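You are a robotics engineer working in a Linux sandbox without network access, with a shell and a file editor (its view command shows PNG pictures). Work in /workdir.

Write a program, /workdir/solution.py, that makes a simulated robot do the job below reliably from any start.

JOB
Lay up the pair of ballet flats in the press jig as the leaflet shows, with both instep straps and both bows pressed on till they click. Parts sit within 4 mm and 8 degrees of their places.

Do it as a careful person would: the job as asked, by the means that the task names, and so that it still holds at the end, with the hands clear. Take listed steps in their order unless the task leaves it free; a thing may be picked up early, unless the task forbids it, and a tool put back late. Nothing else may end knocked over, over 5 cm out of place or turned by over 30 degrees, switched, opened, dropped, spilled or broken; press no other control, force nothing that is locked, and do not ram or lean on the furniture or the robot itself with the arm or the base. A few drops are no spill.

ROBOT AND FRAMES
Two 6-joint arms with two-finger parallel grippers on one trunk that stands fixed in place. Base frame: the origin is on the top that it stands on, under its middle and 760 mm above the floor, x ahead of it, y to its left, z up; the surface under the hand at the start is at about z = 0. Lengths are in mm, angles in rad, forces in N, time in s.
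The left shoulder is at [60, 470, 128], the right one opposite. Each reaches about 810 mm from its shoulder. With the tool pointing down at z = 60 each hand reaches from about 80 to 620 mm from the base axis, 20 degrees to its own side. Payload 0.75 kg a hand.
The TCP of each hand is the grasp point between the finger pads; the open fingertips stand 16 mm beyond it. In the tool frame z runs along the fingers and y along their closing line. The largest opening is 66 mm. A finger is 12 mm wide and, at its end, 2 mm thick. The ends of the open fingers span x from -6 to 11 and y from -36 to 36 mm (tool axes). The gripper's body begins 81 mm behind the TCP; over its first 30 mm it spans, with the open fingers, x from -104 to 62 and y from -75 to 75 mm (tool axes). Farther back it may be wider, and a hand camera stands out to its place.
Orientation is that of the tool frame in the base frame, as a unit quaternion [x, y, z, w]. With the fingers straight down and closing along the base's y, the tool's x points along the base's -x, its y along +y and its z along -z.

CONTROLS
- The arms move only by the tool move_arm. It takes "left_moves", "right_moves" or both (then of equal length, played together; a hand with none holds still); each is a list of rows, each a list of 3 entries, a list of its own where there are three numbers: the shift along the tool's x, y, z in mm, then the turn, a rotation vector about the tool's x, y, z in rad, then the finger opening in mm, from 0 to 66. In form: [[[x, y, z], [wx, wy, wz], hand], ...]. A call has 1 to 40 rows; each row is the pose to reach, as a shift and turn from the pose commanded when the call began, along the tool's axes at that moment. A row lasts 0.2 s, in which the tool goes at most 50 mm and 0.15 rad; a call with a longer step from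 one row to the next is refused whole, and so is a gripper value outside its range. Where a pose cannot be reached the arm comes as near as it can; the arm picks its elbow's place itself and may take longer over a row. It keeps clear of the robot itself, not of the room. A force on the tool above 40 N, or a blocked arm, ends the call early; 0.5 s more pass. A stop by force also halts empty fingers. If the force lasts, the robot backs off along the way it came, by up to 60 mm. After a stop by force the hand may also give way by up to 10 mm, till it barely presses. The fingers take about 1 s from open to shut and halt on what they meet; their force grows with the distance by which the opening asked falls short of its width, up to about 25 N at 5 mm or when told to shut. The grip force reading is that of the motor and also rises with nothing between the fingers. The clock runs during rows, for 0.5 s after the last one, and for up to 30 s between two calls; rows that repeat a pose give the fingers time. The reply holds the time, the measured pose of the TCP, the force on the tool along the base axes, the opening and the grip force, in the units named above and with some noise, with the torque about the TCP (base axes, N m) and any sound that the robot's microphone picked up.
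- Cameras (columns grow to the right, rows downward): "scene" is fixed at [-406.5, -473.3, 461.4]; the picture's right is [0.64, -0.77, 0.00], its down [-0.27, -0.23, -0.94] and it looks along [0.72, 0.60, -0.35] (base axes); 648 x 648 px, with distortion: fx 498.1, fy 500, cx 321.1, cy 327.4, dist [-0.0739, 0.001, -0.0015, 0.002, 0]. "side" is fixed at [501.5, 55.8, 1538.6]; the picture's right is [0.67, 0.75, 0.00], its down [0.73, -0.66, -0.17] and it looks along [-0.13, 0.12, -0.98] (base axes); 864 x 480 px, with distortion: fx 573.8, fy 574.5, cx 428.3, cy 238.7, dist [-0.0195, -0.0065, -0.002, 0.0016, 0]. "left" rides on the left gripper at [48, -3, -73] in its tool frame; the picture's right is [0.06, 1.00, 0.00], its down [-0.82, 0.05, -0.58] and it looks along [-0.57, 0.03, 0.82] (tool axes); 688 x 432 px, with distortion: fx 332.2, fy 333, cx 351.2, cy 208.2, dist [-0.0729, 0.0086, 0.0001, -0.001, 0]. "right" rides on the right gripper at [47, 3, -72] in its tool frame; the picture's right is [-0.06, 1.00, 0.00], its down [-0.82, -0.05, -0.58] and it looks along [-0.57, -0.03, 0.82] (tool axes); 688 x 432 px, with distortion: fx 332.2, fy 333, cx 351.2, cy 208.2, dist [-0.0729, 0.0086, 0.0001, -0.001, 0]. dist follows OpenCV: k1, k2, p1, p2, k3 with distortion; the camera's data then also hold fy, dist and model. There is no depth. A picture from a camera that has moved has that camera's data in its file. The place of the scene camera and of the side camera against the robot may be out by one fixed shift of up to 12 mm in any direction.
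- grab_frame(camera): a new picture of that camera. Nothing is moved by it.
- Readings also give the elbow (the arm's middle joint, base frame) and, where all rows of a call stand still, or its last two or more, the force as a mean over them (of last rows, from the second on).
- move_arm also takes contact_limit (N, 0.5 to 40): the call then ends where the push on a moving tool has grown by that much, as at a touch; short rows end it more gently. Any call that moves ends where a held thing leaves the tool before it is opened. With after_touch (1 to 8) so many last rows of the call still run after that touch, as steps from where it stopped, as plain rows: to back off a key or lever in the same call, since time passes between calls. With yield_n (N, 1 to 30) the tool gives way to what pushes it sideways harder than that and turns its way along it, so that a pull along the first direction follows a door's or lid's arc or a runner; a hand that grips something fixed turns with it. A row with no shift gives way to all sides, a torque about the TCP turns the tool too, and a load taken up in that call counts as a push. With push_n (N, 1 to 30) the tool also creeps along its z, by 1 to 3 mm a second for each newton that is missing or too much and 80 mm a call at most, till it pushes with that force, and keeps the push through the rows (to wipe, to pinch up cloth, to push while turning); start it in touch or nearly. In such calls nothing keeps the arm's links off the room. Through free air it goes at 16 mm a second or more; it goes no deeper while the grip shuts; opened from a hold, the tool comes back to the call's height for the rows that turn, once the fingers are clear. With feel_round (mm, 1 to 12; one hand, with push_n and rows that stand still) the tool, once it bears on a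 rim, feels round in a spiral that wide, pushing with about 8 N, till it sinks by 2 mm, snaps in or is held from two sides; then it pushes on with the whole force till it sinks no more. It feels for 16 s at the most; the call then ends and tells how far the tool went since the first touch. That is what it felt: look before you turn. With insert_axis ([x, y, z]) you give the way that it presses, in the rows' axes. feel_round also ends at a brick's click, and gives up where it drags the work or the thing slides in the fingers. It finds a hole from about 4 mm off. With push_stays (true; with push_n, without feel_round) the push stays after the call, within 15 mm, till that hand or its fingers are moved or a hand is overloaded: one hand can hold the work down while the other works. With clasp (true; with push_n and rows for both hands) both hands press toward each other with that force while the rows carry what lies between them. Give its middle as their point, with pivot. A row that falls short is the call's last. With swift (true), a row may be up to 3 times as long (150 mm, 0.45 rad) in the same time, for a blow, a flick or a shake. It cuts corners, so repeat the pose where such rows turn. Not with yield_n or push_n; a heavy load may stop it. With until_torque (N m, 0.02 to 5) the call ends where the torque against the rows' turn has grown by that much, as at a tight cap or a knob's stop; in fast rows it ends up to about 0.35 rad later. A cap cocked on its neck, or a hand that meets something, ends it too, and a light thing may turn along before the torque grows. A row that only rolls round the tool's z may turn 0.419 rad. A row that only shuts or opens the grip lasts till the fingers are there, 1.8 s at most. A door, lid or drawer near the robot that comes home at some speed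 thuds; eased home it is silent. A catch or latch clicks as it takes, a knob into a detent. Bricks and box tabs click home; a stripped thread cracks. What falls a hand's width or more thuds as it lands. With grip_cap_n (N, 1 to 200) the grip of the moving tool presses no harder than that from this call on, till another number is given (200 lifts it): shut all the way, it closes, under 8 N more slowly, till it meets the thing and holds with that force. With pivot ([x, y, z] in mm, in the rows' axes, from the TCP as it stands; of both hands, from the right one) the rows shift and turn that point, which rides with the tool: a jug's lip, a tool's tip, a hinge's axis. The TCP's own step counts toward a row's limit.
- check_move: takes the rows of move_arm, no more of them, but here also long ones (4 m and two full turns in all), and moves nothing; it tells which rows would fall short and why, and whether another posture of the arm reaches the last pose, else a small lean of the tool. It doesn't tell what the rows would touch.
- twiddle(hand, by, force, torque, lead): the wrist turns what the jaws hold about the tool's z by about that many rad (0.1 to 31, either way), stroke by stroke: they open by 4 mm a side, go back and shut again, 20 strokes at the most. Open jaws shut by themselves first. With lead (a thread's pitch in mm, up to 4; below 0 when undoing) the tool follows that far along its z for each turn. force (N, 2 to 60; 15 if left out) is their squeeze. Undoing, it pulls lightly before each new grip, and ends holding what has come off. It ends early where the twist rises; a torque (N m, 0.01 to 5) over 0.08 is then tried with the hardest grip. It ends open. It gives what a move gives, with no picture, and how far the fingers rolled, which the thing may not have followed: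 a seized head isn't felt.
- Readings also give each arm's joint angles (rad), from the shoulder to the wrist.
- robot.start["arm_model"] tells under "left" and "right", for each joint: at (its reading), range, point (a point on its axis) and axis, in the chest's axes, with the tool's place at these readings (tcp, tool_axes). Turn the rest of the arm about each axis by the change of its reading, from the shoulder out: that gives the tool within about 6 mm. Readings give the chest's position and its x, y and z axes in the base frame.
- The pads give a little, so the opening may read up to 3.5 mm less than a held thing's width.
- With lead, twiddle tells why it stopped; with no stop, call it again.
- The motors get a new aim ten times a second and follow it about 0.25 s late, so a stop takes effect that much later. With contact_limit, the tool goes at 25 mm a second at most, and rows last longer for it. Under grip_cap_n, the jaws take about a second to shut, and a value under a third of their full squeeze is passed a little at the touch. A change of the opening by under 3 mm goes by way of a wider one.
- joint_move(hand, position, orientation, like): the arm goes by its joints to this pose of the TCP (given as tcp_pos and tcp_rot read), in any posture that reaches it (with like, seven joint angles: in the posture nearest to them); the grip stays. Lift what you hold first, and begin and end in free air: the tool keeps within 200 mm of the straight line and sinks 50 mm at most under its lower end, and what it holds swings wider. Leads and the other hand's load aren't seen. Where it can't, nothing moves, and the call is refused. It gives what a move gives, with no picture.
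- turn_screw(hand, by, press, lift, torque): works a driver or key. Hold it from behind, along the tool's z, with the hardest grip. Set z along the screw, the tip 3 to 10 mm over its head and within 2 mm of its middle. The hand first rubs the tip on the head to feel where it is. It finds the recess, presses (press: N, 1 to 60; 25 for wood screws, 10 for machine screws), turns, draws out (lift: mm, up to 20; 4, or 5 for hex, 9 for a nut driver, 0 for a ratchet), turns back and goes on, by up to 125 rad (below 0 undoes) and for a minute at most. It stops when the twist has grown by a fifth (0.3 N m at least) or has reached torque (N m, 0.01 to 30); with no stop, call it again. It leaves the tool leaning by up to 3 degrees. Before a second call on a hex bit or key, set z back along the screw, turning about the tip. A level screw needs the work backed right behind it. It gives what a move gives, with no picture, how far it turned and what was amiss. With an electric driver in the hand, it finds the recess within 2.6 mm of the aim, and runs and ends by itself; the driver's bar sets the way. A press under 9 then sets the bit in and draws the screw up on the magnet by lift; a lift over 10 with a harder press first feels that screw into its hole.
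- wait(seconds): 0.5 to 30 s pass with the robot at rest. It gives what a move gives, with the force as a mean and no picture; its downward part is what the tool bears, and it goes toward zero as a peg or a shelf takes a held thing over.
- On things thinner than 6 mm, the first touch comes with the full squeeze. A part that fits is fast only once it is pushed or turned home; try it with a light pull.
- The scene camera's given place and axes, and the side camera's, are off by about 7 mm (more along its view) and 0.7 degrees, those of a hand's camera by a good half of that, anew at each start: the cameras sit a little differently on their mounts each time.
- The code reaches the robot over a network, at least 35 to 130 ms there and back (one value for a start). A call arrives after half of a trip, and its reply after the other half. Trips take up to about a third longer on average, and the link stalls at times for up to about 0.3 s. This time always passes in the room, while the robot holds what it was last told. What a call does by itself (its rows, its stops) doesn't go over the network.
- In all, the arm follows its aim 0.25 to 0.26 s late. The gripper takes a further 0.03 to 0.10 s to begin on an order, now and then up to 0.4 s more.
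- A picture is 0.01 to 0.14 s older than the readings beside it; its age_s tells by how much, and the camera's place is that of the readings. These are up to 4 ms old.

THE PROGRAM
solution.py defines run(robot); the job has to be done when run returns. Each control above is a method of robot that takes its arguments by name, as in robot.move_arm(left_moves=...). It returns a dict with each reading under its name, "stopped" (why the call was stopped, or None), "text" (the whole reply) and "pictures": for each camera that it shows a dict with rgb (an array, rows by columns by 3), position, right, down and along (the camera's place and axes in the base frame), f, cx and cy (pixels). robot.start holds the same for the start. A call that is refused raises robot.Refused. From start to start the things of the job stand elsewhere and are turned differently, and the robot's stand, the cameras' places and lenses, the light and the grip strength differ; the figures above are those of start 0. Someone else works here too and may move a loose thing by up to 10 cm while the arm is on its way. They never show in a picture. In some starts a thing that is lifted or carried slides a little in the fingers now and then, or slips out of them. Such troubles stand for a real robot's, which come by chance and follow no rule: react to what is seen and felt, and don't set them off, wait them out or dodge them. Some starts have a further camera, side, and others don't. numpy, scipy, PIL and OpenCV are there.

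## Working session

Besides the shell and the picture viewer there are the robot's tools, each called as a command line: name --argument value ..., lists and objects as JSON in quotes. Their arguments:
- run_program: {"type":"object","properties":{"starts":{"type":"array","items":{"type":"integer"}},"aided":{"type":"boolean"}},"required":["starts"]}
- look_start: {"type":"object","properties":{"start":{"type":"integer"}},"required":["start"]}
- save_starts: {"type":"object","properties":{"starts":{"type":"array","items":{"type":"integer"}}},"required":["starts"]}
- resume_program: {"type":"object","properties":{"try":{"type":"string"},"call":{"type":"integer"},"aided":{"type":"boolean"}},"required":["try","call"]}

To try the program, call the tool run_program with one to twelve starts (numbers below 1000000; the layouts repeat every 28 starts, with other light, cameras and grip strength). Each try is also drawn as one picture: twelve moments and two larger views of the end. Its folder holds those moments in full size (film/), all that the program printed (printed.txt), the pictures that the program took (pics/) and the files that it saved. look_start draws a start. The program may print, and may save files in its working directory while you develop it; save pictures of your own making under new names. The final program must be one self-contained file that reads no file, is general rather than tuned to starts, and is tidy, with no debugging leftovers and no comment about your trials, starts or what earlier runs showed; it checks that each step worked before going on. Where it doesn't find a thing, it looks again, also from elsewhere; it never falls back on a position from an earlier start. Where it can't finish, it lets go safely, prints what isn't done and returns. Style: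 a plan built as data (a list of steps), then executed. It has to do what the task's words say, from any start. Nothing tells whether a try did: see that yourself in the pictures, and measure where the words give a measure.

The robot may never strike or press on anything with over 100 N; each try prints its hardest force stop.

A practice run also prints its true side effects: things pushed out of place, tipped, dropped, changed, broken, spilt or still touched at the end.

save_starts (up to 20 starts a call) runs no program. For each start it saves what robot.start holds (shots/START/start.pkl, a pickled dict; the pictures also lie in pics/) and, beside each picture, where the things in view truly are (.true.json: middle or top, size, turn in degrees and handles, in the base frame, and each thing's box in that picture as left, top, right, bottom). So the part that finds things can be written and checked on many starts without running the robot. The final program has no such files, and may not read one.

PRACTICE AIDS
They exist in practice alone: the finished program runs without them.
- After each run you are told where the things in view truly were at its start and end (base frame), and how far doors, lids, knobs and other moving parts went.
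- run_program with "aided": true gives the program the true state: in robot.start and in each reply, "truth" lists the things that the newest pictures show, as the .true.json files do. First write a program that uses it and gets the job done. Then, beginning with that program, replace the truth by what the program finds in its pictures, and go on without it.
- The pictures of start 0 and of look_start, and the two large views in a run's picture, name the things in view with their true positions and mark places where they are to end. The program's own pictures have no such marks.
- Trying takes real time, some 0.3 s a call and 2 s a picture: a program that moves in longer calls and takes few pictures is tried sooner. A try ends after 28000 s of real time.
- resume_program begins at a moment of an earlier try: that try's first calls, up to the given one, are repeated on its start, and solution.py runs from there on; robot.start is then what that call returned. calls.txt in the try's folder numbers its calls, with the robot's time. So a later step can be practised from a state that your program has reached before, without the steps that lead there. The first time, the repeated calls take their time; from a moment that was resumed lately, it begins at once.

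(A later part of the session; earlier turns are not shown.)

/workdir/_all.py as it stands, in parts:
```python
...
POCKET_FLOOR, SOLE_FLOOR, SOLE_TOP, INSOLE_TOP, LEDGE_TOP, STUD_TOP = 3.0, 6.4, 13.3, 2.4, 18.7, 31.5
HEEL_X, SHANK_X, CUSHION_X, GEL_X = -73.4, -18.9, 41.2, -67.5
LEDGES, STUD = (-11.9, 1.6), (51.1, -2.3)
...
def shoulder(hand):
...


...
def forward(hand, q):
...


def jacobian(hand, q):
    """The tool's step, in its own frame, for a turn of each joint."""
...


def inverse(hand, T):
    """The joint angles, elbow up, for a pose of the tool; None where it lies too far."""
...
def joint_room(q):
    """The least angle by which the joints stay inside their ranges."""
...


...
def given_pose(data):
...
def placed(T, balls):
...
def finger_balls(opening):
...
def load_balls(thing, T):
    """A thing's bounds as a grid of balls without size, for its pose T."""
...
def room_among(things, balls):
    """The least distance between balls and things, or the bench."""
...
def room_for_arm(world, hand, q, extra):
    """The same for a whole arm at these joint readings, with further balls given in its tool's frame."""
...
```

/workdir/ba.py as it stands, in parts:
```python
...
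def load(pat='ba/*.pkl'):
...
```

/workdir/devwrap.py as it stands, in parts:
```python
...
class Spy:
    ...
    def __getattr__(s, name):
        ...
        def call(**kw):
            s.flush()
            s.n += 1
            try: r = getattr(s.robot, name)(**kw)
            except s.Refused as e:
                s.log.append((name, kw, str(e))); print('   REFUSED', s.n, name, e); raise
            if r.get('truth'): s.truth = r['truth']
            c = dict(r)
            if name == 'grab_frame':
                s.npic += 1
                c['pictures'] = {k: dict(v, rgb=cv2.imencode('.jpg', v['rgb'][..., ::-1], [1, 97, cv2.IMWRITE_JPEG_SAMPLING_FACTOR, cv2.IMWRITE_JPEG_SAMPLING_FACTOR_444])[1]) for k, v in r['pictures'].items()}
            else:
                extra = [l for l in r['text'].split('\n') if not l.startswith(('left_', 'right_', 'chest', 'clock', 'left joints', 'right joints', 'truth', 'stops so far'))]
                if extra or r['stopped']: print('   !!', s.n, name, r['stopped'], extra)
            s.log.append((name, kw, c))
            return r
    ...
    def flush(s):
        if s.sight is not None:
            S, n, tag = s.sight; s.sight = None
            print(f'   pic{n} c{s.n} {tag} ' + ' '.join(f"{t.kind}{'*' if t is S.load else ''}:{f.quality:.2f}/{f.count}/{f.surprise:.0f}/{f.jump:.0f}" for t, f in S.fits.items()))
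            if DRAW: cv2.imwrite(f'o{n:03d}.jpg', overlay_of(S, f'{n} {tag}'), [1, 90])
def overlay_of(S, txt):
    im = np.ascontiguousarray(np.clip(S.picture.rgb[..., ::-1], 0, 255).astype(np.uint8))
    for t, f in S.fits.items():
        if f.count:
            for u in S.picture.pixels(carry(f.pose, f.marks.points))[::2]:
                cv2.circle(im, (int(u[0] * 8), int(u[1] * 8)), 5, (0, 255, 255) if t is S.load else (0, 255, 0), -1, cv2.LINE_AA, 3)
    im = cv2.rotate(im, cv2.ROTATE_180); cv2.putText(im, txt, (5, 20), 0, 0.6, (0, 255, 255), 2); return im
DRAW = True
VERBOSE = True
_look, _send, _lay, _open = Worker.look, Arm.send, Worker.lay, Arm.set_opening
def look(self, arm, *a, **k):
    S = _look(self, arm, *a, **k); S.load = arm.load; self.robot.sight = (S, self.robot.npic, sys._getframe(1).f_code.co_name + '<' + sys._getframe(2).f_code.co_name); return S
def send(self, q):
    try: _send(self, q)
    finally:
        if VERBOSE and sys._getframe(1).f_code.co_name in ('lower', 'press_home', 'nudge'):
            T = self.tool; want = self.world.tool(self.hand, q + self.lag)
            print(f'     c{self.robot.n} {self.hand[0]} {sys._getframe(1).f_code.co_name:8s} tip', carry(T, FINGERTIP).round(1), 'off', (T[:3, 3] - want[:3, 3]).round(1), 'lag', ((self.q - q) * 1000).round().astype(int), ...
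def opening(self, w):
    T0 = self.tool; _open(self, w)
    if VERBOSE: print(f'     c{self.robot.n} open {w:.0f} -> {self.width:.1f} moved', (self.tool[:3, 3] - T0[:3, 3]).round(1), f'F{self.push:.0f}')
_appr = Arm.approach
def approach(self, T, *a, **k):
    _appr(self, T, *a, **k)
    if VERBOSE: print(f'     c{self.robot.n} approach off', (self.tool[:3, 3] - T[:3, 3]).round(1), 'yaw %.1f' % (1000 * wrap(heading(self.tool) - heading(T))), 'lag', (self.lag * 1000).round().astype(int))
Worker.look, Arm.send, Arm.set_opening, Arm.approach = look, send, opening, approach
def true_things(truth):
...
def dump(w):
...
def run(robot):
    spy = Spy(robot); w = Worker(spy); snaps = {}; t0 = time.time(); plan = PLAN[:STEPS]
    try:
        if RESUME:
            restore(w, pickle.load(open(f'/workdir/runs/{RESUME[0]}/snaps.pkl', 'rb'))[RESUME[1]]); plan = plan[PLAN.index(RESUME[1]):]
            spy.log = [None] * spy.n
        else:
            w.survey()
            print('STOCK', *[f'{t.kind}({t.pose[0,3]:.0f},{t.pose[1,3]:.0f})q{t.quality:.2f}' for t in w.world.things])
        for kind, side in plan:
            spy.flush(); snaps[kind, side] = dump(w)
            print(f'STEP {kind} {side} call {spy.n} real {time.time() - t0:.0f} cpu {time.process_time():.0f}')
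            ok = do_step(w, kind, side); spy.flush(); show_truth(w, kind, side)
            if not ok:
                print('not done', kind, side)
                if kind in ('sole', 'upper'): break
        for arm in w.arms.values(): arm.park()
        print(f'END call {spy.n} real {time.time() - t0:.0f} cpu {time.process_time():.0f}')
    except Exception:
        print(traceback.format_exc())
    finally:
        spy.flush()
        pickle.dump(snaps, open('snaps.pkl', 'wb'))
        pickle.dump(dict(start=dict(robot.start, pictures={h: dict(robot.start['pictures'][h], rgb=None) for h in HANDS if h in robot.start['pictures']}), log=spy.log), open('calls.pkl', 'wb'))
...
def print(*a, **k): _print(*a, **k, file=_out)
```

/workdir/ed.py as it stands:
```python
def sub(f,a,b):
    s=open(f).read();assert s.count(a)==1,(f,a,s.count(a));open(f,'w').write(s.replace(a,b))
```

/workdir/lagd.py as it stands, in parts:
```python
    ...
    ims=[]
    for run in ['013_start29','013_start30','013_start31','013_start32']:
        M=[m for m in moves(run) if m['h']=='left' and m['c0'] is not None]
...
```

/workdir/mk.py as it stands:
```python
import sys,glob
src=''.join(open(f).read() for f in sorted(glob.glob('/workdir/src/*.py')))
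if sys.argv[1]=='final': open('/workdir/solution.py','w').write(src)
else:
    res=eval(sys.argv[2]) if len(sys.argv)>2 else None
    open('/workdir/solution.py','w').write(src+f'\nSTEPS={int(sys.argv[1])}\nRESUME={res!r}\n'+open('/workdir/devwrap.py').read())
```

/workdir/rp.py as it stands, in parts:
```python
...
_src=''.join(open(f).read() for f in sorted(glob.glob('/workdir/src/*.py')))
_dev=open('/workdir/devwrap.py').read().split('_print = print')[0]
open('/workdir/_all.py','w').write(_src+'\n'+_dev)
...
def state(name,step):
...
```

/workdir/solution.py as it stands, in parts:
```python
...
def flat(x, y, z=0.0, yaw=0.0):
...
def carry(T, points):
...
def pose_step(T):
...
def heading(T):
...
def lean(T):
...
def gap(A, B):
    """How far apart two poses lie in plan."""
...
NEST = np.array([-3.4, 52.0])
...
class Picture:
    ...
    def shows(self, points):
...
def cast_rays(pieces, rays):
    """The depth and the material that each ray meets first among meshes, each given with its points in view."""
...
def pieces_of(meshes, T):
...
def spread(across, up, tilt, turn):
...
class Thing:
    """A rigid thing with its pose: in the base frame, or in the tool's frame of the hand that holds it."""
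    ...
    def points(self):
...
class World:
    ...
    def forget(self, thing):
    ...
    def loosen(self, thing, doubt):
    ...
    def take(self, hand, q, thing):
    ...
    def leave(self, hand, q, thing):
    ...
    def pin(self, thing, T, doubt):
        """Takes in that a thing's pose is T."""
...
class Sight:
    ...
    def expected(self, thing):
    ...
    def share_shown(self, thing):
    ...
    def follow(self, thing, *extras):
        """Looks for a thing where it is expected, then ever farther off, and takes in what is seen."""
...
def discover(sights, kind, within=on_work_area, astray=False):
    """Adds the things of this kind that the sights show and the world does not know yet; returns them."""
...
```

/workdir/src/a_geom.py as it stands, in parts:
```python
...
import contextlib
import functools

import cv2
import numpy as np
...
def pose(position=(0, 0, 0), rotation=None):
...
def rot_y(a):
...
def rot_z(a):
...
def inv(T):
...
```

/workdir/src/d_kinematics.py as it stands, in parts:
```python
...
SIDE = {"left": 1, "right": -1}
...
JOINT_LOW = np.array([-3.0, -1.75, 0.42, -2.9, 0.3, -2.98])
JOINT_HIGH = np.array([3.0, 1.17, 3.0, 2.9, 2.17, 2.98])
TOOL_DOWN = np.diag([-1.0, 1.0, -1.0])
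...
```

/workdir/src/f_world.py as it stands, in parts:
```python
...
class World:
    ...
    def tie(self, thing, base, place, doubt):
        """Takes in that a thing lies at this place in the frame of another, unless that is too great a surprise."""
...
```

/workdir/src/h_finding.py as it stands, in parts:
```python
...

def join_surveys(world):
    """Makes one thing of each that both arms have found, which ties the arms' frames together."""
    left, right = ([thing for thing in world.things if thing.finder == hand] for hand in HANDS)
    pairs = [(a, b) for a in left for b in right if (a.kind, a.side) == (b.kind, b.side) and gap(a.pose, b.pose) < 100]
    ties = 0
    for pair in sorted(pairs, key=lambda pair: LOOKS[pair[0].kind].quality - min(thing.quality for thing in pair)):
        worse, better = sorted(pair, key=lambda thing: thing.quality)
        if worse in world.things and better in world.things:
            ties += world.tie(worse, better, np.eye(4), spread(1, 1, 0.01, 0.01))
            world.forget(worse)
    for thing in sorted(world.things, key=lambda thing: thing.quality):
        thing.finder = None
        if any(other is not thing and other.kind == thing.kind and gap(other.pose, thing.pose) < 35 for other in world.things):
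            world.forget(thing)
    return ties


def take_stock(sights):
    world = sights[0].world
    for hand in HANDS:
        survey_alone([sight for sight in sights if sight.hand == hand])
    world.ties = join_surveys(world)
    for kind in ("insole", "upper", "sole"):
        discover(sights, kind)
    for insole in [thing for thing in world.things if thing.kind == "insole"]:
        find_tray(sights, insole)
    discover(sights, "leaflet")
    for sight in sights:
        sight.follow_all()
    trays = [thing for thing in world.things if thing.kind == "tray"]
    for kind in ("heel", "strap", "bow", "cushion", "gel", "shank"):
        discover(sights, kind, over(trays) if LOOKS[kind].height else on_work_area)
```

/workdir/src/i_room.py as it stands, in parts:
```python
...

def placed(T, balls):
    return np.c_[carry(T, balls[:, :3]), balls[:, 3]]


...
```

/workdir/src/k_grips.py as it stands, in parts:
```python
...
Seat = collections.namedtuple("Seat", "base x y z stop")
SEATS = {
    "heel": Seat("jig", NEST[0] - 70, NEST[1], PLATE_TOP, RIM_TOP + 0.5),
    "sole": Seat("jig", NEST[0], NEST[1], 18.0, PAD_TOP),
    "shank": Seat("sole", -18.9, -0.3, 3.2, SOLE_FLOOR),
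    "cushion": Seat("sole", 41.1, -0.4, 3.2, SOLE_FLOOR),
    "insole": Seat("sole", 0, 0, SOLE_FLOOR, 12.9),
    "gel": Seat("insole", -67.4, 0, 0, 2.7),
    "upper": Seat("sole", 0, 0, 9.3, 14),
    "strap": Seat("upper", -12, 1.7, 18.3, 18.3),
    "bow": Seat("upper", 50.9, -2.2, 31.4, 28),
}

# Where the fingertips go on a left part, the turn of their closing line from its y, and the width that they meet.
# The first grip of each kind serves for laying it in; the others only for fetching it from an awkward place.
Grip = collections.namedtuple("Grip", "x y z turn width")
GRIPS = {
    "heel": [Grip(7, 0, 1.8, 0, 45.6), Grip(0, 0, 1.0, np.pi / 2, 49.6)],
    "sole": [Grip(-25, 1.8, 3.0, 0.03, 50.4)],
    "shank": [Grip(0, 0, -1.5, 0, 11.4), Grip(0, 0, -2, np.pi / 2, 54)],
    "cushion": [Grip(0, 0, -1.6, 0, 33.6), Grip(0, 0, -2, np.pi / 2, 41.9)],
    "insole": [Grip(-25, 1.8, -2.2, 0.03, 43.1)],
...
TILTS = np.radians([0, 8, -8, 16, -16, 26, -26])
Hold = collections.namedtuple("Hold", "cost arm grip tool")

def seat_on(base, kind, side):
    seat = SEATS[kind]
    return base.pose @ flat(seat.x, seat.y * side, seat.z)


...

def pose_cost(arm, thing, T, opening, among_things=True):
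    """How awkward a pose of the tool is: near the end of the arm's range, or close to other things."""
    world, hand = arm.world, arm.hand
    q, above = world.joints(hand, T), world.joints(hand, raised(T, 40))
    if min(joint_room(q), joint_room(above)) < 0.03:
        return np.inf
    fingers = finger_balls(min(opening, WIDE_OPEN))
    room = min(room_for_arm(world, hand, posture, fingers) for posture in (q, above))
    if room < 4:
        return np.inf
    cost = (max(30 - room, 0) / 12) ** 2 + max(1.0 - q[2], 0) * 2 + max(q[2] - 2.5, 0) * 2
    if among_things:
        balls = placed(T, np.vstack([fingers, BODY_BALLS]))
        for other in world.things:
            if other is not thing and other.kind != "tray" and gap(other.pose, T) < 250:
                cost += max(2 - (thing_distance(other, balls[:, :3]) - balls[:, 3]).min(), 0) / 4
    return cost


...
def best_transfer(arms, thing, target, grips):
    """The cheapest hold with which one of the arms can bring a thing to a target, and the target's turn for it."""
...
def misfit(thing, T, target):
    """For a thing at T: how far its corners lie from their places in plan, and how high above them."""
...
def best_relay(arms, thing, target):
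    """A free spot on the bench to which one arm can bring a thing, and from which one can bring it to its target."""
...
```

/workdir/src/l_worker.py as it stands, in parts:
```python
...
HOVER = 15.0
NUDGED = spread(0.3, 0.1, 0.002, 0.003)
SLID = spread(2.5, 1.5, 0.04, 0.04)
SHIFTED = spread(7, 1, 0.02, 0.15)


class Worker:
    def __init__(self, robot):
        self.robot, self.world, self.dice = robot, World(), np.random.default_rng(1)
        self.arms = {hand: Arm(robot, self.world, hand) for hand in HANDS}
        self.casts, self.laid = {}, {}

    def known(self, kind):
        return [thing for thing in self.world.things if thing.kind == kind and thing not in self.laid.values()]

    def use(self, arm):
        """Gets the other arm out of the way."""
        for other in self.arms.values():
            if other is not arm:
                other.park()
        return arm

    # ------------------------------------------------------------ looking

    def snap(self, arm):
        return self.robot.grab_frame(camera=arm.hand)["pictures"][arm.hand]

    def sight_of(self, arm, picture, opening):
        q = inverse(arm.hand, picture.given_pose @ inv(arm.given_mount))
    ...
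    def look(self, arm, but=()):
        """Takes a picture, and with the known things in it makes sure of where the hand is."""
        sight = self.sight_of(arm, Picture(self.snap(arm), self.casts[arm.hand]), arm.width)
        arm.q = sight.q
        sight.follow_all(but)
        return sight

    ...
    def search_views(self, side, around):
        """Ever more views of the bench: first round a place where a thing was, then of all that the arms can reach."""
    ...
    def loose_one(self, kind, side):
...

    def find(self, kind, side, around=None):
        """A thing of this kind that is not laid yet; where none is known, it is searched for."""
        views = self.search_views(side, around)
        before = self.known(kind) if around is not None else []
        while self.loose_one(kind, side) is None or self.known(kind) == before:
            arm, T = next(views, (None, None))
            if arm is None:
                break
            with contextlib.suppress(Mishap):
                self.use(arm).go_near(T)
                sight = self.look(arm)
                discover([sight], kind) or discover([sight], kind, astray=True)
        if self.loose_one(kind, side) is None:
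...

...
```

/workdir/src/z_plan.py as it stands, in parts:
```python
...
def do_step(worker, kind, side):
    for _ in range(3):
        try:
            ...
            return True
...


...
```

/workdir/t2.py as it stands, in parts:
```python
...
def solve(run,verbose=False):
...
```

```bash
cd /workdir && cat > src/j_arm.py <<'EOF'


# ---------------------------------------------------------------- moving an arm

FINGERTIP = np.array([3.0, 0.0, 15.7])
WIDE_OPEN = 66.0
JOINTS = np.arange(6)
# By how much each joint comes to rest beyond its order when it has turned forwards (first row) or backwards, and by
# how much more the shoulder does so for each mm that the arm reaches out.
JOINT_LAG = np.array([[-1, -4, 1, -3, -6, -2.7], [1.3, -1, 15.6, 3.7, 4, 2.8]]) / 1e3
SHOULDER_LAG = np.outer([20.5, 72], JOINTS == 1) / 1e6
RUN_UP = np.array([0.012, 0.016, 0.018, 0.022, 0.016, 0.024])


class Mishap(Exception):
    """A step did not go as it should, and may be tried again."""


def down(x, y, z, yaw=0.0, tilt=0.0):
    """A pose with the fingers downwards; the camera looks towards the yaw, and the tilt swings the tips that way."""
    return pose((x, y, z), rot_z(yaw) @ rot_y(-tilt) @ TOOL_DOWN)


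def raised(T, by):
    return pose(T[:3, 3] + [0, 0, by], T[:3, :3])


class Arm:
    """One arm. Its joints stick and lag, so exact poses are always approached the same way, from above."""

    def __init__(self, robot, world, hand):
        self.robot, self.world, self.hand = robot, world, hand
        self.load, self.held_width, self.picked_at = None, 0.0, None
        self.parked, self.clicked = False, False
        self.backwards, self.trims = np.zeros(6, int), np.zeros((2, 6))
        self.read(robot.start)
        self.given_mount = inv(self.reading) @ given_pose(robot.start["pictures"][hand])

    def listen(self, reply):
        heard = " ".join(line for line in reply["text"].lower().splitlines() if line.startswith("heard"))
        for word in re.findall(r"snap|click|pop", heard):
            self.clicked = word != "pop"
        return reply

    def read(self, reply):
        self.listen(reply)
        rotation = Rotation.from_quat(reply[self.hand + "_tcp_rot"]).as_matrix()
        self.reading = pose(reply[self.hand + "_tcp_pos"], rotation)
        self.q = inverse(self.hand, self.reading)
        self.width = reply[self.hand + "_gripper_width"]
        self.push = reply[self.hand + "_wrist_force"][2]

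    def picture(self):
        return self.listen(self.robot.grab_frame(camera=self.hand))["pictures"][self.hand]

    def wait(self, seconds):
        self.read(self.robot.wait(seconds=seconds))

    @property
    def tool(self):
        return self.world.tool(self.hand, self.q)

    @property
    def holds_load(self):
        return self.width > self.held_width - 4

    def joints(self, T):
        q = self.world.joints(self.hand, T)
        if joint_room(q) < -0.02:
            raise Mishap(f"a pose is out of the {self.hand} arm's reach")
        return q

    def set_opening(self, opening):
        row = [[0, 0, 0], [0, 0, 0], float(np.clip(opening, 0, WIDE_OPEN))]
        self.read(self.robot.move_arm(**{self.hand + "_moves": [row]}))

    def order(self, q):
        T = forward(self.hand, q)
        try:
            reply = self.robot.joint_move(hand=self.hand, position=T[:3, 3].tolist(), like=np.insert(q, 2, 0).tolist(),
                                          orientation=Rotation.from_matrix(T[:3, :3]).as_quat().tolist())
        except self.robot.Refused as refusal:
            raise Mishap(f"a move was refused ({refusal})") from None
        self.read(reply)
        self.parked = False
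        if reply["stopped"]:
            raise Mishap(f"a move was stopped ({reply['stopped']})")

    def lags(self, q):
        reach = np.linalg.norm(forward(self.hand, q)[:2, 3] - shoulder(self.hand)[:2])
        return JOINT_LAG + SHOULDER_LAG * reach + self.trims

    def send(self, goal):
        """Orders the joints so that they come to rest at these readings."""
        self.backwards = np.where(np.abs(goal - self.q) > 0.004, goal < self.q, self.backwards)
        self.order(goal - self.lags(goal)[self.backwards, JOINTS])

    def within_reach(self, T, radius=None):
        """The joint readings for a pose in free air, drawn towards the middle of the arm's range as far as need be."""
        out = T[:2, 3] - shoulder(self.hand)[:2]
        distance = np.linalg.norm(out)
        for r in np.linspace(min(distance, radius or distance), 300, 40):
            q = self.world.joints(self.hand, pose([*(T[:2, 3] + out * (r / distance - 1)), T[2, 3]], T[:3, :3]))
            if q is not None:
                q[5] = np.clip(q[5], JOINT_LOW[5] + 0.01, JOINT_HIGH[5] - 0.01)
                if joint_room(q) > 0:
                    return q
        return None

    def way_is_clear(self, start, end, margin):
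        """Whether a move by the joints keeps this far from everything, or at least gains room towards its middle."""
        balls = finger_balls(self.width)
        if self.load:
            balls = np.vstack([balls, load_balls(self.load, self.load.pose)])
        things = [thing for thing in self.world.things if not thing.holder]
        postures = np.linspace(start, end, 2 + int(np.abs(end - start).max() / 0.06))
        room = np.array([min(room_for_arm(self.world, self.hand, q, balls) + 10,
                             room_among(things, placed(self.world.tool(self.hand, q), balls))) for q in postures])
        ramp = np.arange(len(room)) * margin / 5 - 3
        return (room >= np.minimum(margin, np.minimum(room[0] + ramp, room[-1] + ramp[::-1]))).all()

    def ways_to(self, goal):
        """Rows of postures that lead to a goal, ever higher up and nearer to the arm's base."""
        yield [goal]
        ends = [self.world.tool(self.hand, q) for q in (self.q, goal)]
        above = [self.within_reach(raised(T, max(100 - T[2, 3], 0))) for T in ends]
        for height, radius in ((100, None), (130, None), (170, None), (150, 380), (230, 380), (300, 300), (340, 240)):
            first, last = (self.within_reach(raised(T, max(height - T[2, 3], 0)), radius) for T in ends)
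            for way in ([last], [first], [first, last], [above[0], first, last, above[1]]):
                if all(q is not None for q in way):
                    yield way + [goal]

    def travel(self, goal):
        """Goes to these joint readings by the lowest way that is clear."""
        for margin in (22.0, 8.0):
            for way in self.ways_to(goal):
                if all(self.way_is_clear(a, b, margin) for a, b in zip([self.q] + way, way)):
                    for q in way:
                        self.send(q)
                    return
        raise Mishap(f"the {self.hand} arm finds no clear way")

    def go_near(self, T):
        goal = self.within_reach(T)
        if goal is None:
            raise Mishap(f"a pose is out of the {self.hand} arm's reach")
        self.travel(goal)

    def approach(self, T, from_afar=False):
        """Comes down to a pose with a short run-up in every joint, and learns by how much the joints lag there."""
        q = self.joints(T)
        back = np.linalg.solve(jacobian(self.hand, q), np.r_[T[2, :3], 0, 0, 0]) * 20
        back = np.where(back > 0.003, 1, -1) * np.clip(np.abs(back), RUN_UP, 0.15)
        if from_afar:
            self.trims *= 0.5
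        (self.travel if from_afar else self.send)(q + back)
        self.send(q)
        self.wait(0.8)
        self.trims[self.backwards, JOINTS] += 0.7 * (self.q - q)
        self.trims = np.clip(self.trims, -0.02, 0.02)

    def lower(self, T):
        self.send(self.joints(T))

    def rise(self, by):
        """Goes straight up; first the joints take up their slack, so that all of them set off together."""
        goal = self.within_reach(raised(self.tool, by))
        if goal is None:
            raise Mishap(f"the {self.hand} arm cannot rise")
        forwards, backwards = self.lags(self.q)
        share = 0.5 - np.clip((goal - self.q) / 0.02, -0.42, 0.42)
        self.order(self.q - forwards - share * (backwards - forwards))
        self.send(goal)

    def park(self):
        if not self.parked:
            self.go_near(down(260, 470 * SIDE[self.hand], 300))
            self.parked = True
EOF
python3 - <<'EOF'
from ed import sub
sub('src/a_geom.py','import functools\n','import functools\nimport re\n')
sub('src/h_finding.py','world.ties = join_surveys(world)','join_surveys(world)')
sub('src/h_finding.py','    ties = 0\n','')
sub('src/h_finding.py','ties += world.tie(','world.tie(')
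sub('src/h_finding.py','    return ties\n','')
EOF
grep -h '!!' runs/013*/log.txt runs/012*/log.txt runs/011*/log.txt | sed 's/.*joint_move//; s/.*move_arm//' | sort | uniq -c | sort -rn | cut -c1-250 | head -20; grep -h REFUSED runs/013*/log.txt | cut -c1-300 | head
```

```text
    110  None ['stops so far: 1, the hardest at 40 N']
      5  None ['heard: snap']
      4  stopped (left hand): the held thing left the tool; the commanded pose is now the measured one ['stopped (left hand): the held thing left the tool; the commanded pose is now the measured one']
      2  stopped (right hand): the held thing left the tool; the commanded pose is now the measured one ['stopped (right hand): the held thing left the tool; the commanded pose is now the measured one']
      1  stopped in row 1 (right hand): the force on the tool passed its limit at 40 N (the readings are from after the stop); the commanded pose is now the measured one ['stops so far: 1, the hardest at 40 N', 'stopped in row 1 (right hand): the for
      1  None ['heard: pop']
      1    !! 547 wait None ['stops so far: 1, the hardest at 40 N']
      1    !! 543 wait None ['stops so far: 1, the hardest at 40 N']
      1    !! 534 wait None ['stops so far: 1, the hardest at 40 N']
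      1    !! 524 wait None ['stops so far: 1, the hardest at 40 N']
      1    !! 520 wait None ['stops so far: 1, the hardest at 40 N']
      1    !! 511 wait None ['stops so far: 1, the hardest at 40 N']
      1    !! 503 wait None ['stops so far: 1, the hardest at 40 N']
      1    !! 499 wait None ['stops so far: 1, the hardest at 40 N']
      1    !! 490 wait None ['stops so far: 1, the hardest at 40 N']
      1    !! 480 wait None ['stops so far: 1, the hardest at 40 N']
      1    !! 476 wait None ['stops so far: 1, the hardest at 40 N']
      1    !! 467 wait None ['stops so far: 1, the hardest at 40 N']
      1    !! 457 wait None ['stops so far: 1, the hardest at 40 N']
      1    !! 453 wait None ['stops so far: 1, the hardest at 40 N']
   REFUSED 663 joint_move it found no way there; nothing moved
   REFUSED 695 joint_move it found no way there; nothing moved
   REFUSED 716 joint_move it found no way there; nothing moved
   REFUSED 748 joint_move it found no way there; nothing moved
   REFUSED 820 joint_move it found no way there; nothing moved
   REFUSED 852 joint_move it found no way there; nothing moved
   REFUSED 900 joint_move it found no way there; nothing moved
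   REFUSED 932 joint_move it found no way there; nothing moved
```

```bash
cd /workdir && python3 - <<'EOF'
from ed import sub
s=open('src/k_grips.py').read()
a=s.index('SEATS = {');b=s.index('}\n',a)+2
s=s[:a]+'''SEATS = {
    "heel": Seat("jig", HEEL_X, NEST[1], 10.0, 15.5),
    "sole": Seat("jig", *NEST, 18.0, 18.0),
    "shank": Seat("sole", SHANK_X, -0.2, 3.2, 7.0),
    "cushion": Seat("sole", CUSHION_X, -0.4, 3.2, 7.0),
    "insole": Seat("sole", 0, 0, 7.0, 13.2),
    "gel": Seat("insole", GEL_X, 0, 0, 2.7),
    "upper": Seat("sole", 0, 0, 9.7, 14.0),
    "strap": Seat("upper", *LEDGES, LEDGE_TOP, 10.0),
    "bow": Seat("upper", *STUD, STUD_TOP, 22.0),
}
COVERS = {"sole": ("heel",), "insole": ("shank", "cushion"), "upper": ("insole", "sole")}
SNAPPING = ("strap", "bow")
'''+s[b:]
a=s.index('def seat_on');b=s.index('def pose_cost')
s=s[:a]+'''def place_of(kind, side):
    """Where a part belongs, in the frame of what it lies on."""
    seat = SEATS[kind]
    return flat(seat.x, seat.y * side, seat.z)


def tool_on_part(thing, grip, flip, tilt):
    """The tool's pose in the part's frame."""
    return down(grip.x, grip.y * thing.side, grip.z + 5 * abs(np.sin(tilt)), grip.turn * thing.side + flip, tilt) @ pose(-FINGERTIP)


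def free_grip(world, thing, grip):
    """The grip, moved up as far as what lies under the fingertips makes needful."""
    tips = [(x, y * (grip.width / 2 + out), 0) for x in (-4, 0, 4) for y in (1, -1) for out in (1.5, 4, 7.5)]
    tips = carry(thing.pose @ tool_on_part(thing, grip, 0, 0) @ pose(FINGERTIP), tips)
    near = [other for other in world.things if other is not thing and not other.holder and gap(other.pose, thing.pose) < 260]
    return grip._replace(z=grip.z + max((ground(near, tips) + 0.2 - tips[:, 2]).max(), 0))


def holds_of(arm, thing, grips):
    """The ways in which an arm could take hold of a thing where it lies, each with a cost."""
    holds = []
    for wanted in grips:
        grip = free_grip(arm.world, thing, wanted)
        for flip in (0, np.pi):
            for tilt in TILTS:
                tool = tool_on_part(thing, grip, flip, tilt)
                cost = 6 * abs(tilt) + (grip.z - wanted.z) ** 2 / 4 + pose_cost(arm, thing, thing.pose @ tool, grip.width + 12)
                if cost < np.inf:
                    holds.append(Hold(cost, arm, grip, tool))
    return holds


'''+s[b:]
s=s.replace("max(1.0 - q[2], 0) * 2 +","max(1.1 - q[2], 0) ** 2 * 6 +")
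open('src/k_grips.py','w').write(s)
sub('src/i_room.py','def placed(T, balls):','''def ground(things, points):
    """The height of what lies under each of these points."""
    view = inv(pose([*points[:, :2].mean(0), 2000], TOOL_DOWN))
    pieces = [piece for thing in things if thing.kind != "leaflet" for piece in pieces_of(thing.meshes, view @ thing.pose)]
    rays = carry(view, points)
    return np.maximum(2000 - cast_rays(pieces, rays / rays[:, 2:])[0], 0)


def placed(T, balls):''')
s=open('src/l_worker.py').read()
s=s.replace("self.casts, self.laid = {}, {}","self.casts, self.laid, self.lost = {}, {}, {}")
s=s.replace('''    def snap(self, arm):
        return self.robot.grab_frame(camera=arm.hand)["pictures"][arm.hand]

''','').replace("self.snap(arm)","arm.picture()")
a=s.index('    def find(self')
s=s[:a]+'''    def find(self, kind, side):
        """A thing of this kind that is not laid yet. One that was lost is searched for, and so is any if none is known."""
        around, before = self.lost.pop(kind, None), len(self.known(kind))
        if around is not None or self.loose_one(kind, side) is None:
            for arm, T in self.search_views(side, around):
                with contextlib.suppress(Mishap):
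                    self.use(arm).go_near(T)
                    sight = self.look(arm)
                    discover([sight], kind) or discover([sight], kind, astray=True)
                if len(self.known(kind)) > before and self.loose_one(kind, side):
                    break
        if self.loose_one(kind, side) is None:
            raise Mishap(f"no {kind} is to be seen")
        return self.loose_one(kind, side)

    def inspect(self, arm, thing, T, *doubts):
        """Looks at a thing from above the tool's pose T, and drawn back so that all of it shows."""
        size = np.ptp(thing.points[:, 0])
        arm.go_near(raised(T, 45 + 0.3 * size) @ pose((10 + 0.25 * size, 0, 0)))
        return self.look(arm, [thing]).follow(thing, *doubts)

    def lose(self, thing, around):
        """Drops a thing from the map, to be searched for round this place."""
        self.lost[thing.kind] = around
        self.laid = {step: part for step, part in self.laid.items() if part is not thing}
        self.world.forget(thing)

    # ------------------------------------------------------------ picking up and putting down

    def pick(self, thing, hold):
        arm, grip = self.use(hold.arm), hold.grip
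        over = max(thing.points[:, 2].max() - grip.z, 0) + HOVER - 3
        seen = self.inspect(arm, thing, thing.pose @ hold.tool, SLID, SHIFTED)
        if seen:
            arm.approach(raised(thing.pose @ hold.tool, over), from_afar=True)
            seen = self.look(arm, [thing]).follow(thing, SLID)
        if not seen:
            self.lose(thing, thing.pose[:3, 3])
            raise Mishap(f"the {thing.kind} is not where it was")
        arm.set_opening(grip.width + 12)
        for turn in range(5):
            if misfit(thing, arm.tool @ inv(hold.tool), thing.pose)[0] < 1.2 + 0.15 * turn:
                break
            arm.approach(raised(thing.pose @ hold.tool, over))
        self.come_down(arm, raised(thing.pose @ hold.tool, 0.8))
        arm.set_opening(0)
        if not -4.5 < arm.width - grip.width < 2.5:
            width = arm.width
            self.world.loosen(thing, SLID)
            arm.set_opening(max(grip.width + 12, width + 6))
            raise Mishap(f"the fingers closed to {width:.0f} mm on the {thing.kind}")
        self.world.take(arm.hand, arm.q, thing)
        arm.load, arm.held_width, arm.picked_at = thing, arm.width, arm.tool
        self.centre_between_fingers(thing, hold)
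        arm.rise(40)

    @staticmethod
    def come_down(arm, T):
        """Lowers the open fingers till their height is right, or till they touch."""
        extra, free = 0.0, arm.push
        for _ in range(4):
            arm.lower(raised(T, extra))
            miss = arm.tool[2, 3] - T[2, 3]
            if miss < 0.7 or arm.push > free + 5:
                break
            extra -= miss

    def centre_between_fingers(self, thing, hold):
        across = int(hold.grip.turn > 1)
        squeezed, held = spread(0.4, 0.3, 0.015, 0.05), spread(50, 50, 1, 0.015)
        squeezed[1 - across], held[1 - across], held[3 + across] = 2.0, 0.4, 0.02
        self.world.loosen(thing, squeezed)
        self.world.pin(thing, inv(hold.tool), held)

    def look_with_load(self, arm):
        if not arm.holds_load:
            raise Mishap(f"the {arm.load.kind} slipped out of the fingers")
        if not self.look(arm).follow(arm.load, SLID, SWUNG):
            raise Mishap(f"the {arm.load.kind} does not show in the fingers")

    def bring_near(self, arm, aim):
        arm.go_near(raised(aim.tool(arm.load), 70) @ pose((25, 0, 0)))
        self.look_with_load(arm)

    def line_up(self, arm, aim, from_afar):
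        """Brings the load exactly above its aim."""
        arm.approach(raised(aim.tool(arm.load), HOVER), from_afar)
        self.look_with_load(arm)
        for turn in range(7):
            if aim.miss(arm) < 0.45 + 0.07 * turn:
                break
            arm.approach(raised(aim.tool(arm.load), HOVER))

    def put(self, arm, aim):
        """Brings the load down onto its aim, and sees that it has got there."""
        self.bring_near(arm, aim)
        for attempt in range(5):
            self.line_up(arm, aim, attempt == 0)
            arm.lower(aim.tool(arm.load))
            self.look_with_load(arm)
            if aim.miss(arm) < 1.2 + 0.3 * attempt:
                return
            arm.rise(HOVER + 10)
        raise Mishap(f"the {arm.load.kind} does not come to its place")

    def press_on(self, arm, aim):
        """Presses the load onto its aim till it clicks; where it does not, tries again a little to the side."""
        self.bring_near(arm, aim)
        for attempt, (x, y) in enumerate(PRESS_TRIES):
            beside = aim._replace(place=aim.place @ flat(x, y))
            self.line_up(arm, beside, attempt == 0)
            T, arm.clicked = beside.tool(arm.load), False
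            for depth in range(0, 13, 2):
                arm.lower(raised(T, -depth))
                if arm.clicked:
                    return
                if arm.push > 15:
                    break
            arm.rise(HOVER + 10)
        raise Mishap(f"the {arm.load.kind} does not click")

    def release(self, arm, target):
        """Lets go of the load, which should come to rest at the target's height, and backs off upwards."""
        thing, arm.load = arm.load, None
        self.world.leave(arm.hand, arm.q, thing)
        thing.pose = raised(thing.pose, target[2, 3] - thing.pose[2, 3])
        self.world.loosen(thing, spread(0.8, 0.6, 0.02, 0.02))
        arm.set_opening(arm.width + 11)
        self.back_off(arm)

    @staticmethod
    def back_off(arm):
        arm.rise(35)
        if arm.width < WIDE_OPEN - 3:
            arm.set_opening(WIDE_OPEN)

    def relay(self, thing, target):
        """Sets a thing down on a free spot from which an arm can bring it to its target."""
        spot, hold, turn = best_relay(list(self.arms.values()), thing, target)
        self.pick(thing, hold)
        self.put(hold.arm, Aim(BENCH, spot @ turn, 0))
        self.release(hold.arm, spot)

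    def lay(self, kind, side):
        seat = SEATS[kind]
        base = self.laid.get((seat.base, side)) or self.find(seat.base, side)
        thing, aim = self.find(kind, side), Aim(base, place_of(kind, side), seat.stop)
        choice = best_transfer(self.arms.values(), thing, aim.target, GRIPS[kind][:1])
        if choice is None:
            self.relay(thing, aim.target)
            choice = best_transfer(self.arms.values(), thing, aim.target, GRIPS[kind][:1])
        if choice is None:
            raise Mishap(f"the {kind} is out of reach")
        (hold, turn), arm = choice, choice[0].arm
        aim = aim._replace(place=aim.place @ turn)
        self.pick(thing, hold)
        (self.press_on if kind in SNAPPING else self.put)(arm, aim)
        self.release(arm, aim.target)
        self.laid[kind, side] = thing
        for covered in COVERS.get(kind, ()):
            self.laid[covered, side].covered = True
        seen = self.inspect(arm, thing, aim.target @ hold.tool, SLID)
        print("laid", kind, side, seen, np.array(misfit(thing, thing.pose, aim.target)), pose_step(inv(aim.target) @ thing.pose))

    def recover(self):
        """After a mishap: notes what has fallen, puts back what is still held, and gets the hands clear."""
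        for arm in self.arms.values():
            with contextlib.suppress(Mishap):
                if arm.load:
                    self.put_back(arm)
            with contextlib.suppress(Mishap):
                if arm.load and arm.holds_load:
                    self.release(arm, pose())
                    continue
                if arm.load:
                    self.lose(arm.load, arm.tool[:3, 3])
                    arm.load = None
                if not arm.parked:
                    self.back_off(arm)

    def put_back(self, arm):
        arm.wait(1.0)
        if arm.holds_load:
            arm.rise(20)
            arm.approach(raised(arm.picked_at, HOVER + 10), from_afar=True)
            arm.approach(raised(arm.picked_at, HOVER))
            arm.lower(raised(arm.picked_at, 1))
'''
s=s.replace('''SHIFTED = spread(7, 1, 0.02, 0.15)
''','''SHIFTED = spread(7, 1, 0.02, 0.15)
SWUNG = np.array([6, 2, 5, 0.04, 0.15, 0.06])
PRESS_TRIES = [(0, 0), (0, 0), (1.2, 0), (-1.2, 0), (0, 1.1), (0, -1.1), (2.3, 0), (-2.3, 0), (1.3, 1.3), (-1.3, -1.3),
               (1.3, -1.3), (-1.3, 1.3)]
BENCH = Thing("bench", 1, pose())


class Aim(collections.namedtuple("Aim", "base place stop")):
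    """A place in the frame of another thing, and the height there below which no fingertip can go."""

    @property
    def target(self):
        return self.base.pose @ self.place

    def tool(self, load):
        T = self.target @ inv(load.pose)
        tips = carry(inv(self.base.pose) @ T, FINGERTIP + [[-5, 0, 0], [5, 0, 0]])
        return raised(T, max(self.stop + 0.4 - tips[:, 2].min(), 0))

    def miss(self, arm):
        return misfit(arm.load, arm.tool @ arm.load.pose, self.target)[0]
''').replace("NUDGED = spread(0.3, 0.1, 0.002, 0.003)\n","")
s=s.replace('''                    self.release(arm, pose())
''','''                    self.release(arm, arm.tool @ arm.load.pose)
''')
open('src/l_worker.py','w').write(s)
sub('src/z_plan.py','for _ in range(3):','for _ in range(5):')

# dev wrapper
d=open('devwrap.py').read()
a=d.index('def send(self, q):');b=d.index('def opening')
d=d[:a]+'''def send(self, q):
    try: _send(self, q)
    finally:
        if VERBOSE and sys._getframe(1).f_code.co_name in ('lower', 'rise'):
            T = self.tool; want = self.world.tool(self.hand, q)
            print(f'     c{self.robot.n} {self.hand[0]} {sys._getframe(1).f_code.co_name:6s} tip', carry(T, FINGERTIP).round(1), 'off', (T[:3, 3] - want[:3, 3]).round(1), 'dq', ((self.q - q) * 1000).round().astype(int), f'F{self.push:.0f} w{self.width:.1f}')
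'''+d[b:]
d=d.replace("'lag', (self.lag * 1000).round().astype(int))","'trim', (self.trims[self.backwards, JOINTS] * 1000).round().astype(int), f'F{self.push:.0f}')")
d=d.replace("""            if DRAW: cv2""","""            if DRAW: RECORDS.append(record(S, n, tag, s))
            if DRAW: cv2""")
d=d.replace("def overlay_of","""RECORDS = []
def record(S, n, tag, spy):
    items = []
    for t in S.things:
        if S.share_shown(t) > 0.02:
            f = S.fits.get(t); items.append(dict(kind=t.kind, side=t.side, T=S.expected(t), q=f.quality if f else 0, n=f.count if f else 0, held=bool(t.holder), sur=getattr(f, 'surprise', 99), covered=t.covered))
    return dict(n=n, call=spy.n, tag=tag, cast=S.cast, mount=S.world.mounts[S.hand], opening=S.opening, items=items, camera=S.camera)
def overlay_of""")
d=d.replace("S.load = arm.load;","S.load = arm.load; S.cast = self.casts[arm.hand]; S.opening = arm.width;")
d=d.replace("        pickle.dump(snaps, open('snaps.pkl', 'wb'))","        pickle.dump(snaps, open('snaps.pkl', 'wb')); pickle.dump(RECORDS, open('records.pkl', 'wb'))")
d=d.replace("""                if extra or r['stopped']: print('   !!', s.n, name, r['stopped'], extra)""","""                if extra or r['stopped']: print('   !!', s.n, name, extra or r['stopped'])""")
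d=d.replace("""            if r.get('truth'): s.truth = r['truth']""","""            if r.get('truth'): s.truth = r['truth']
            if name == 'grab_frame' and 'heard' in r['text']: print('   !! heard in picture', s.n)""")
d=d.replace("_appr = Arm.approach","""_lose = Worker.lose
def lose(self, thing, around): print('   LOST', thing.kind, np.round(around)); self.watch = thing.kind; _lose(self, thing, around)
_find = Worker.find
def find(self, kind, side):
    n = self.robot.npic; had = list(self.known(kind))
    try: return _find(self, kind, side)
    finally:
        if self.robot.npic > n:
            self.robot.flush()
            print('   SEARCH', kind, self.robot.npic - n, 'views:', *[f'{t.pose[:3, 3].round(1)} yaw {np.degrees(heading(t.pose)):.0f} lean {np.degrees(lean(t.pose)):.0f} q{t.quality:.2f}' for t in self.known(kind) if t not in had],
                  'TRUE', *{f"{e['centre']} {e['yaw'] + 90} tilt {e['tilt']}" for c in self.robot.log[-14:] if c and not isinstance(c[2], str) for k, e in true_things(c[2].get('truth')) if k == kind})
Worker.lose, Worker.find = lose, find
_appr = Arm.approach""")
open('devwrap.py','w').write(d)
EOF
sed -n '/^def best_relay/,$p' src/k_grips.py | grep -n "tool_on_part"; python3 mk.py 18 && python3 -m pyflakes solution.py 2>/dev/null | head; cat > t1.py <<'EOF'
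from rp import *
import time
for run,step in (('013_start31',('sole',-1)),('013_start29',('shank',1)),('013_start29',('heel',1)),('013_start29',('upper',-1))):
    w,C=state(run,step);w.lost={}
    for a in w.arms.values(): a.trims=np.zeros((2,6))
    thing=w.find(*step);base=w.laid.get((SEATS[step[0]].base,step[1])) or w.find('jig',1);aim=Aim(base,place_of(*step),0);t=time.time()
    c=best_transfer(w.arms.values(),thing,aim.target,GRIPS[step[0]][:1]);print(step,c and (c[0].cost,c[0].arm.hand,c[0].grip),time.time()-t)
    t=time.time();r=best_relay(list(w.arms.values()),thing,aim.target);print(r[0][:3,3],time.time()-t)
EOF
python3 t1.py
```

```text
6:    layers = [arm for arm in arms if pose_cost(arm, thing, target @ tool_on_part(thing, grip, 0, 0), 0, False) < np.inf]
18:                        tool_on_part(thing, grip, 0, 0), finger_balls(grip.width + 12))]))
('sole', -1) (np.float64(0.45718856084979875), 'left', Grip(x=-25, y=1.8, z=3.0, turn=0.03, width=50.4)) 0.05555248260498047
[ 45. 220.   0.] 2.459459066390991
('shank', 1) (np.float64(0.0), 'left', Grip(x=0, y=0, z=-1.5, turn=0, width=11.4)) 0.017152786254882812
[ 70. 240.   0.] 3.0621438026428223
('heel', 1) (np.float64(0.0), 'left', Grip(x=7, y=0, z=1.8, turn=0, width=45.6)) 0.024616003036499023
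[ 63. 240.   0.] 2.9337265491485596
('upper', -1) (np.float64(0.5808129221004714), 'right', Grip(x=-30, y=1.4, z=10.0, turn=0.02, width=42.0)) 0.04021096229553223
[240. 300.   0.] 2.485919952392578
```

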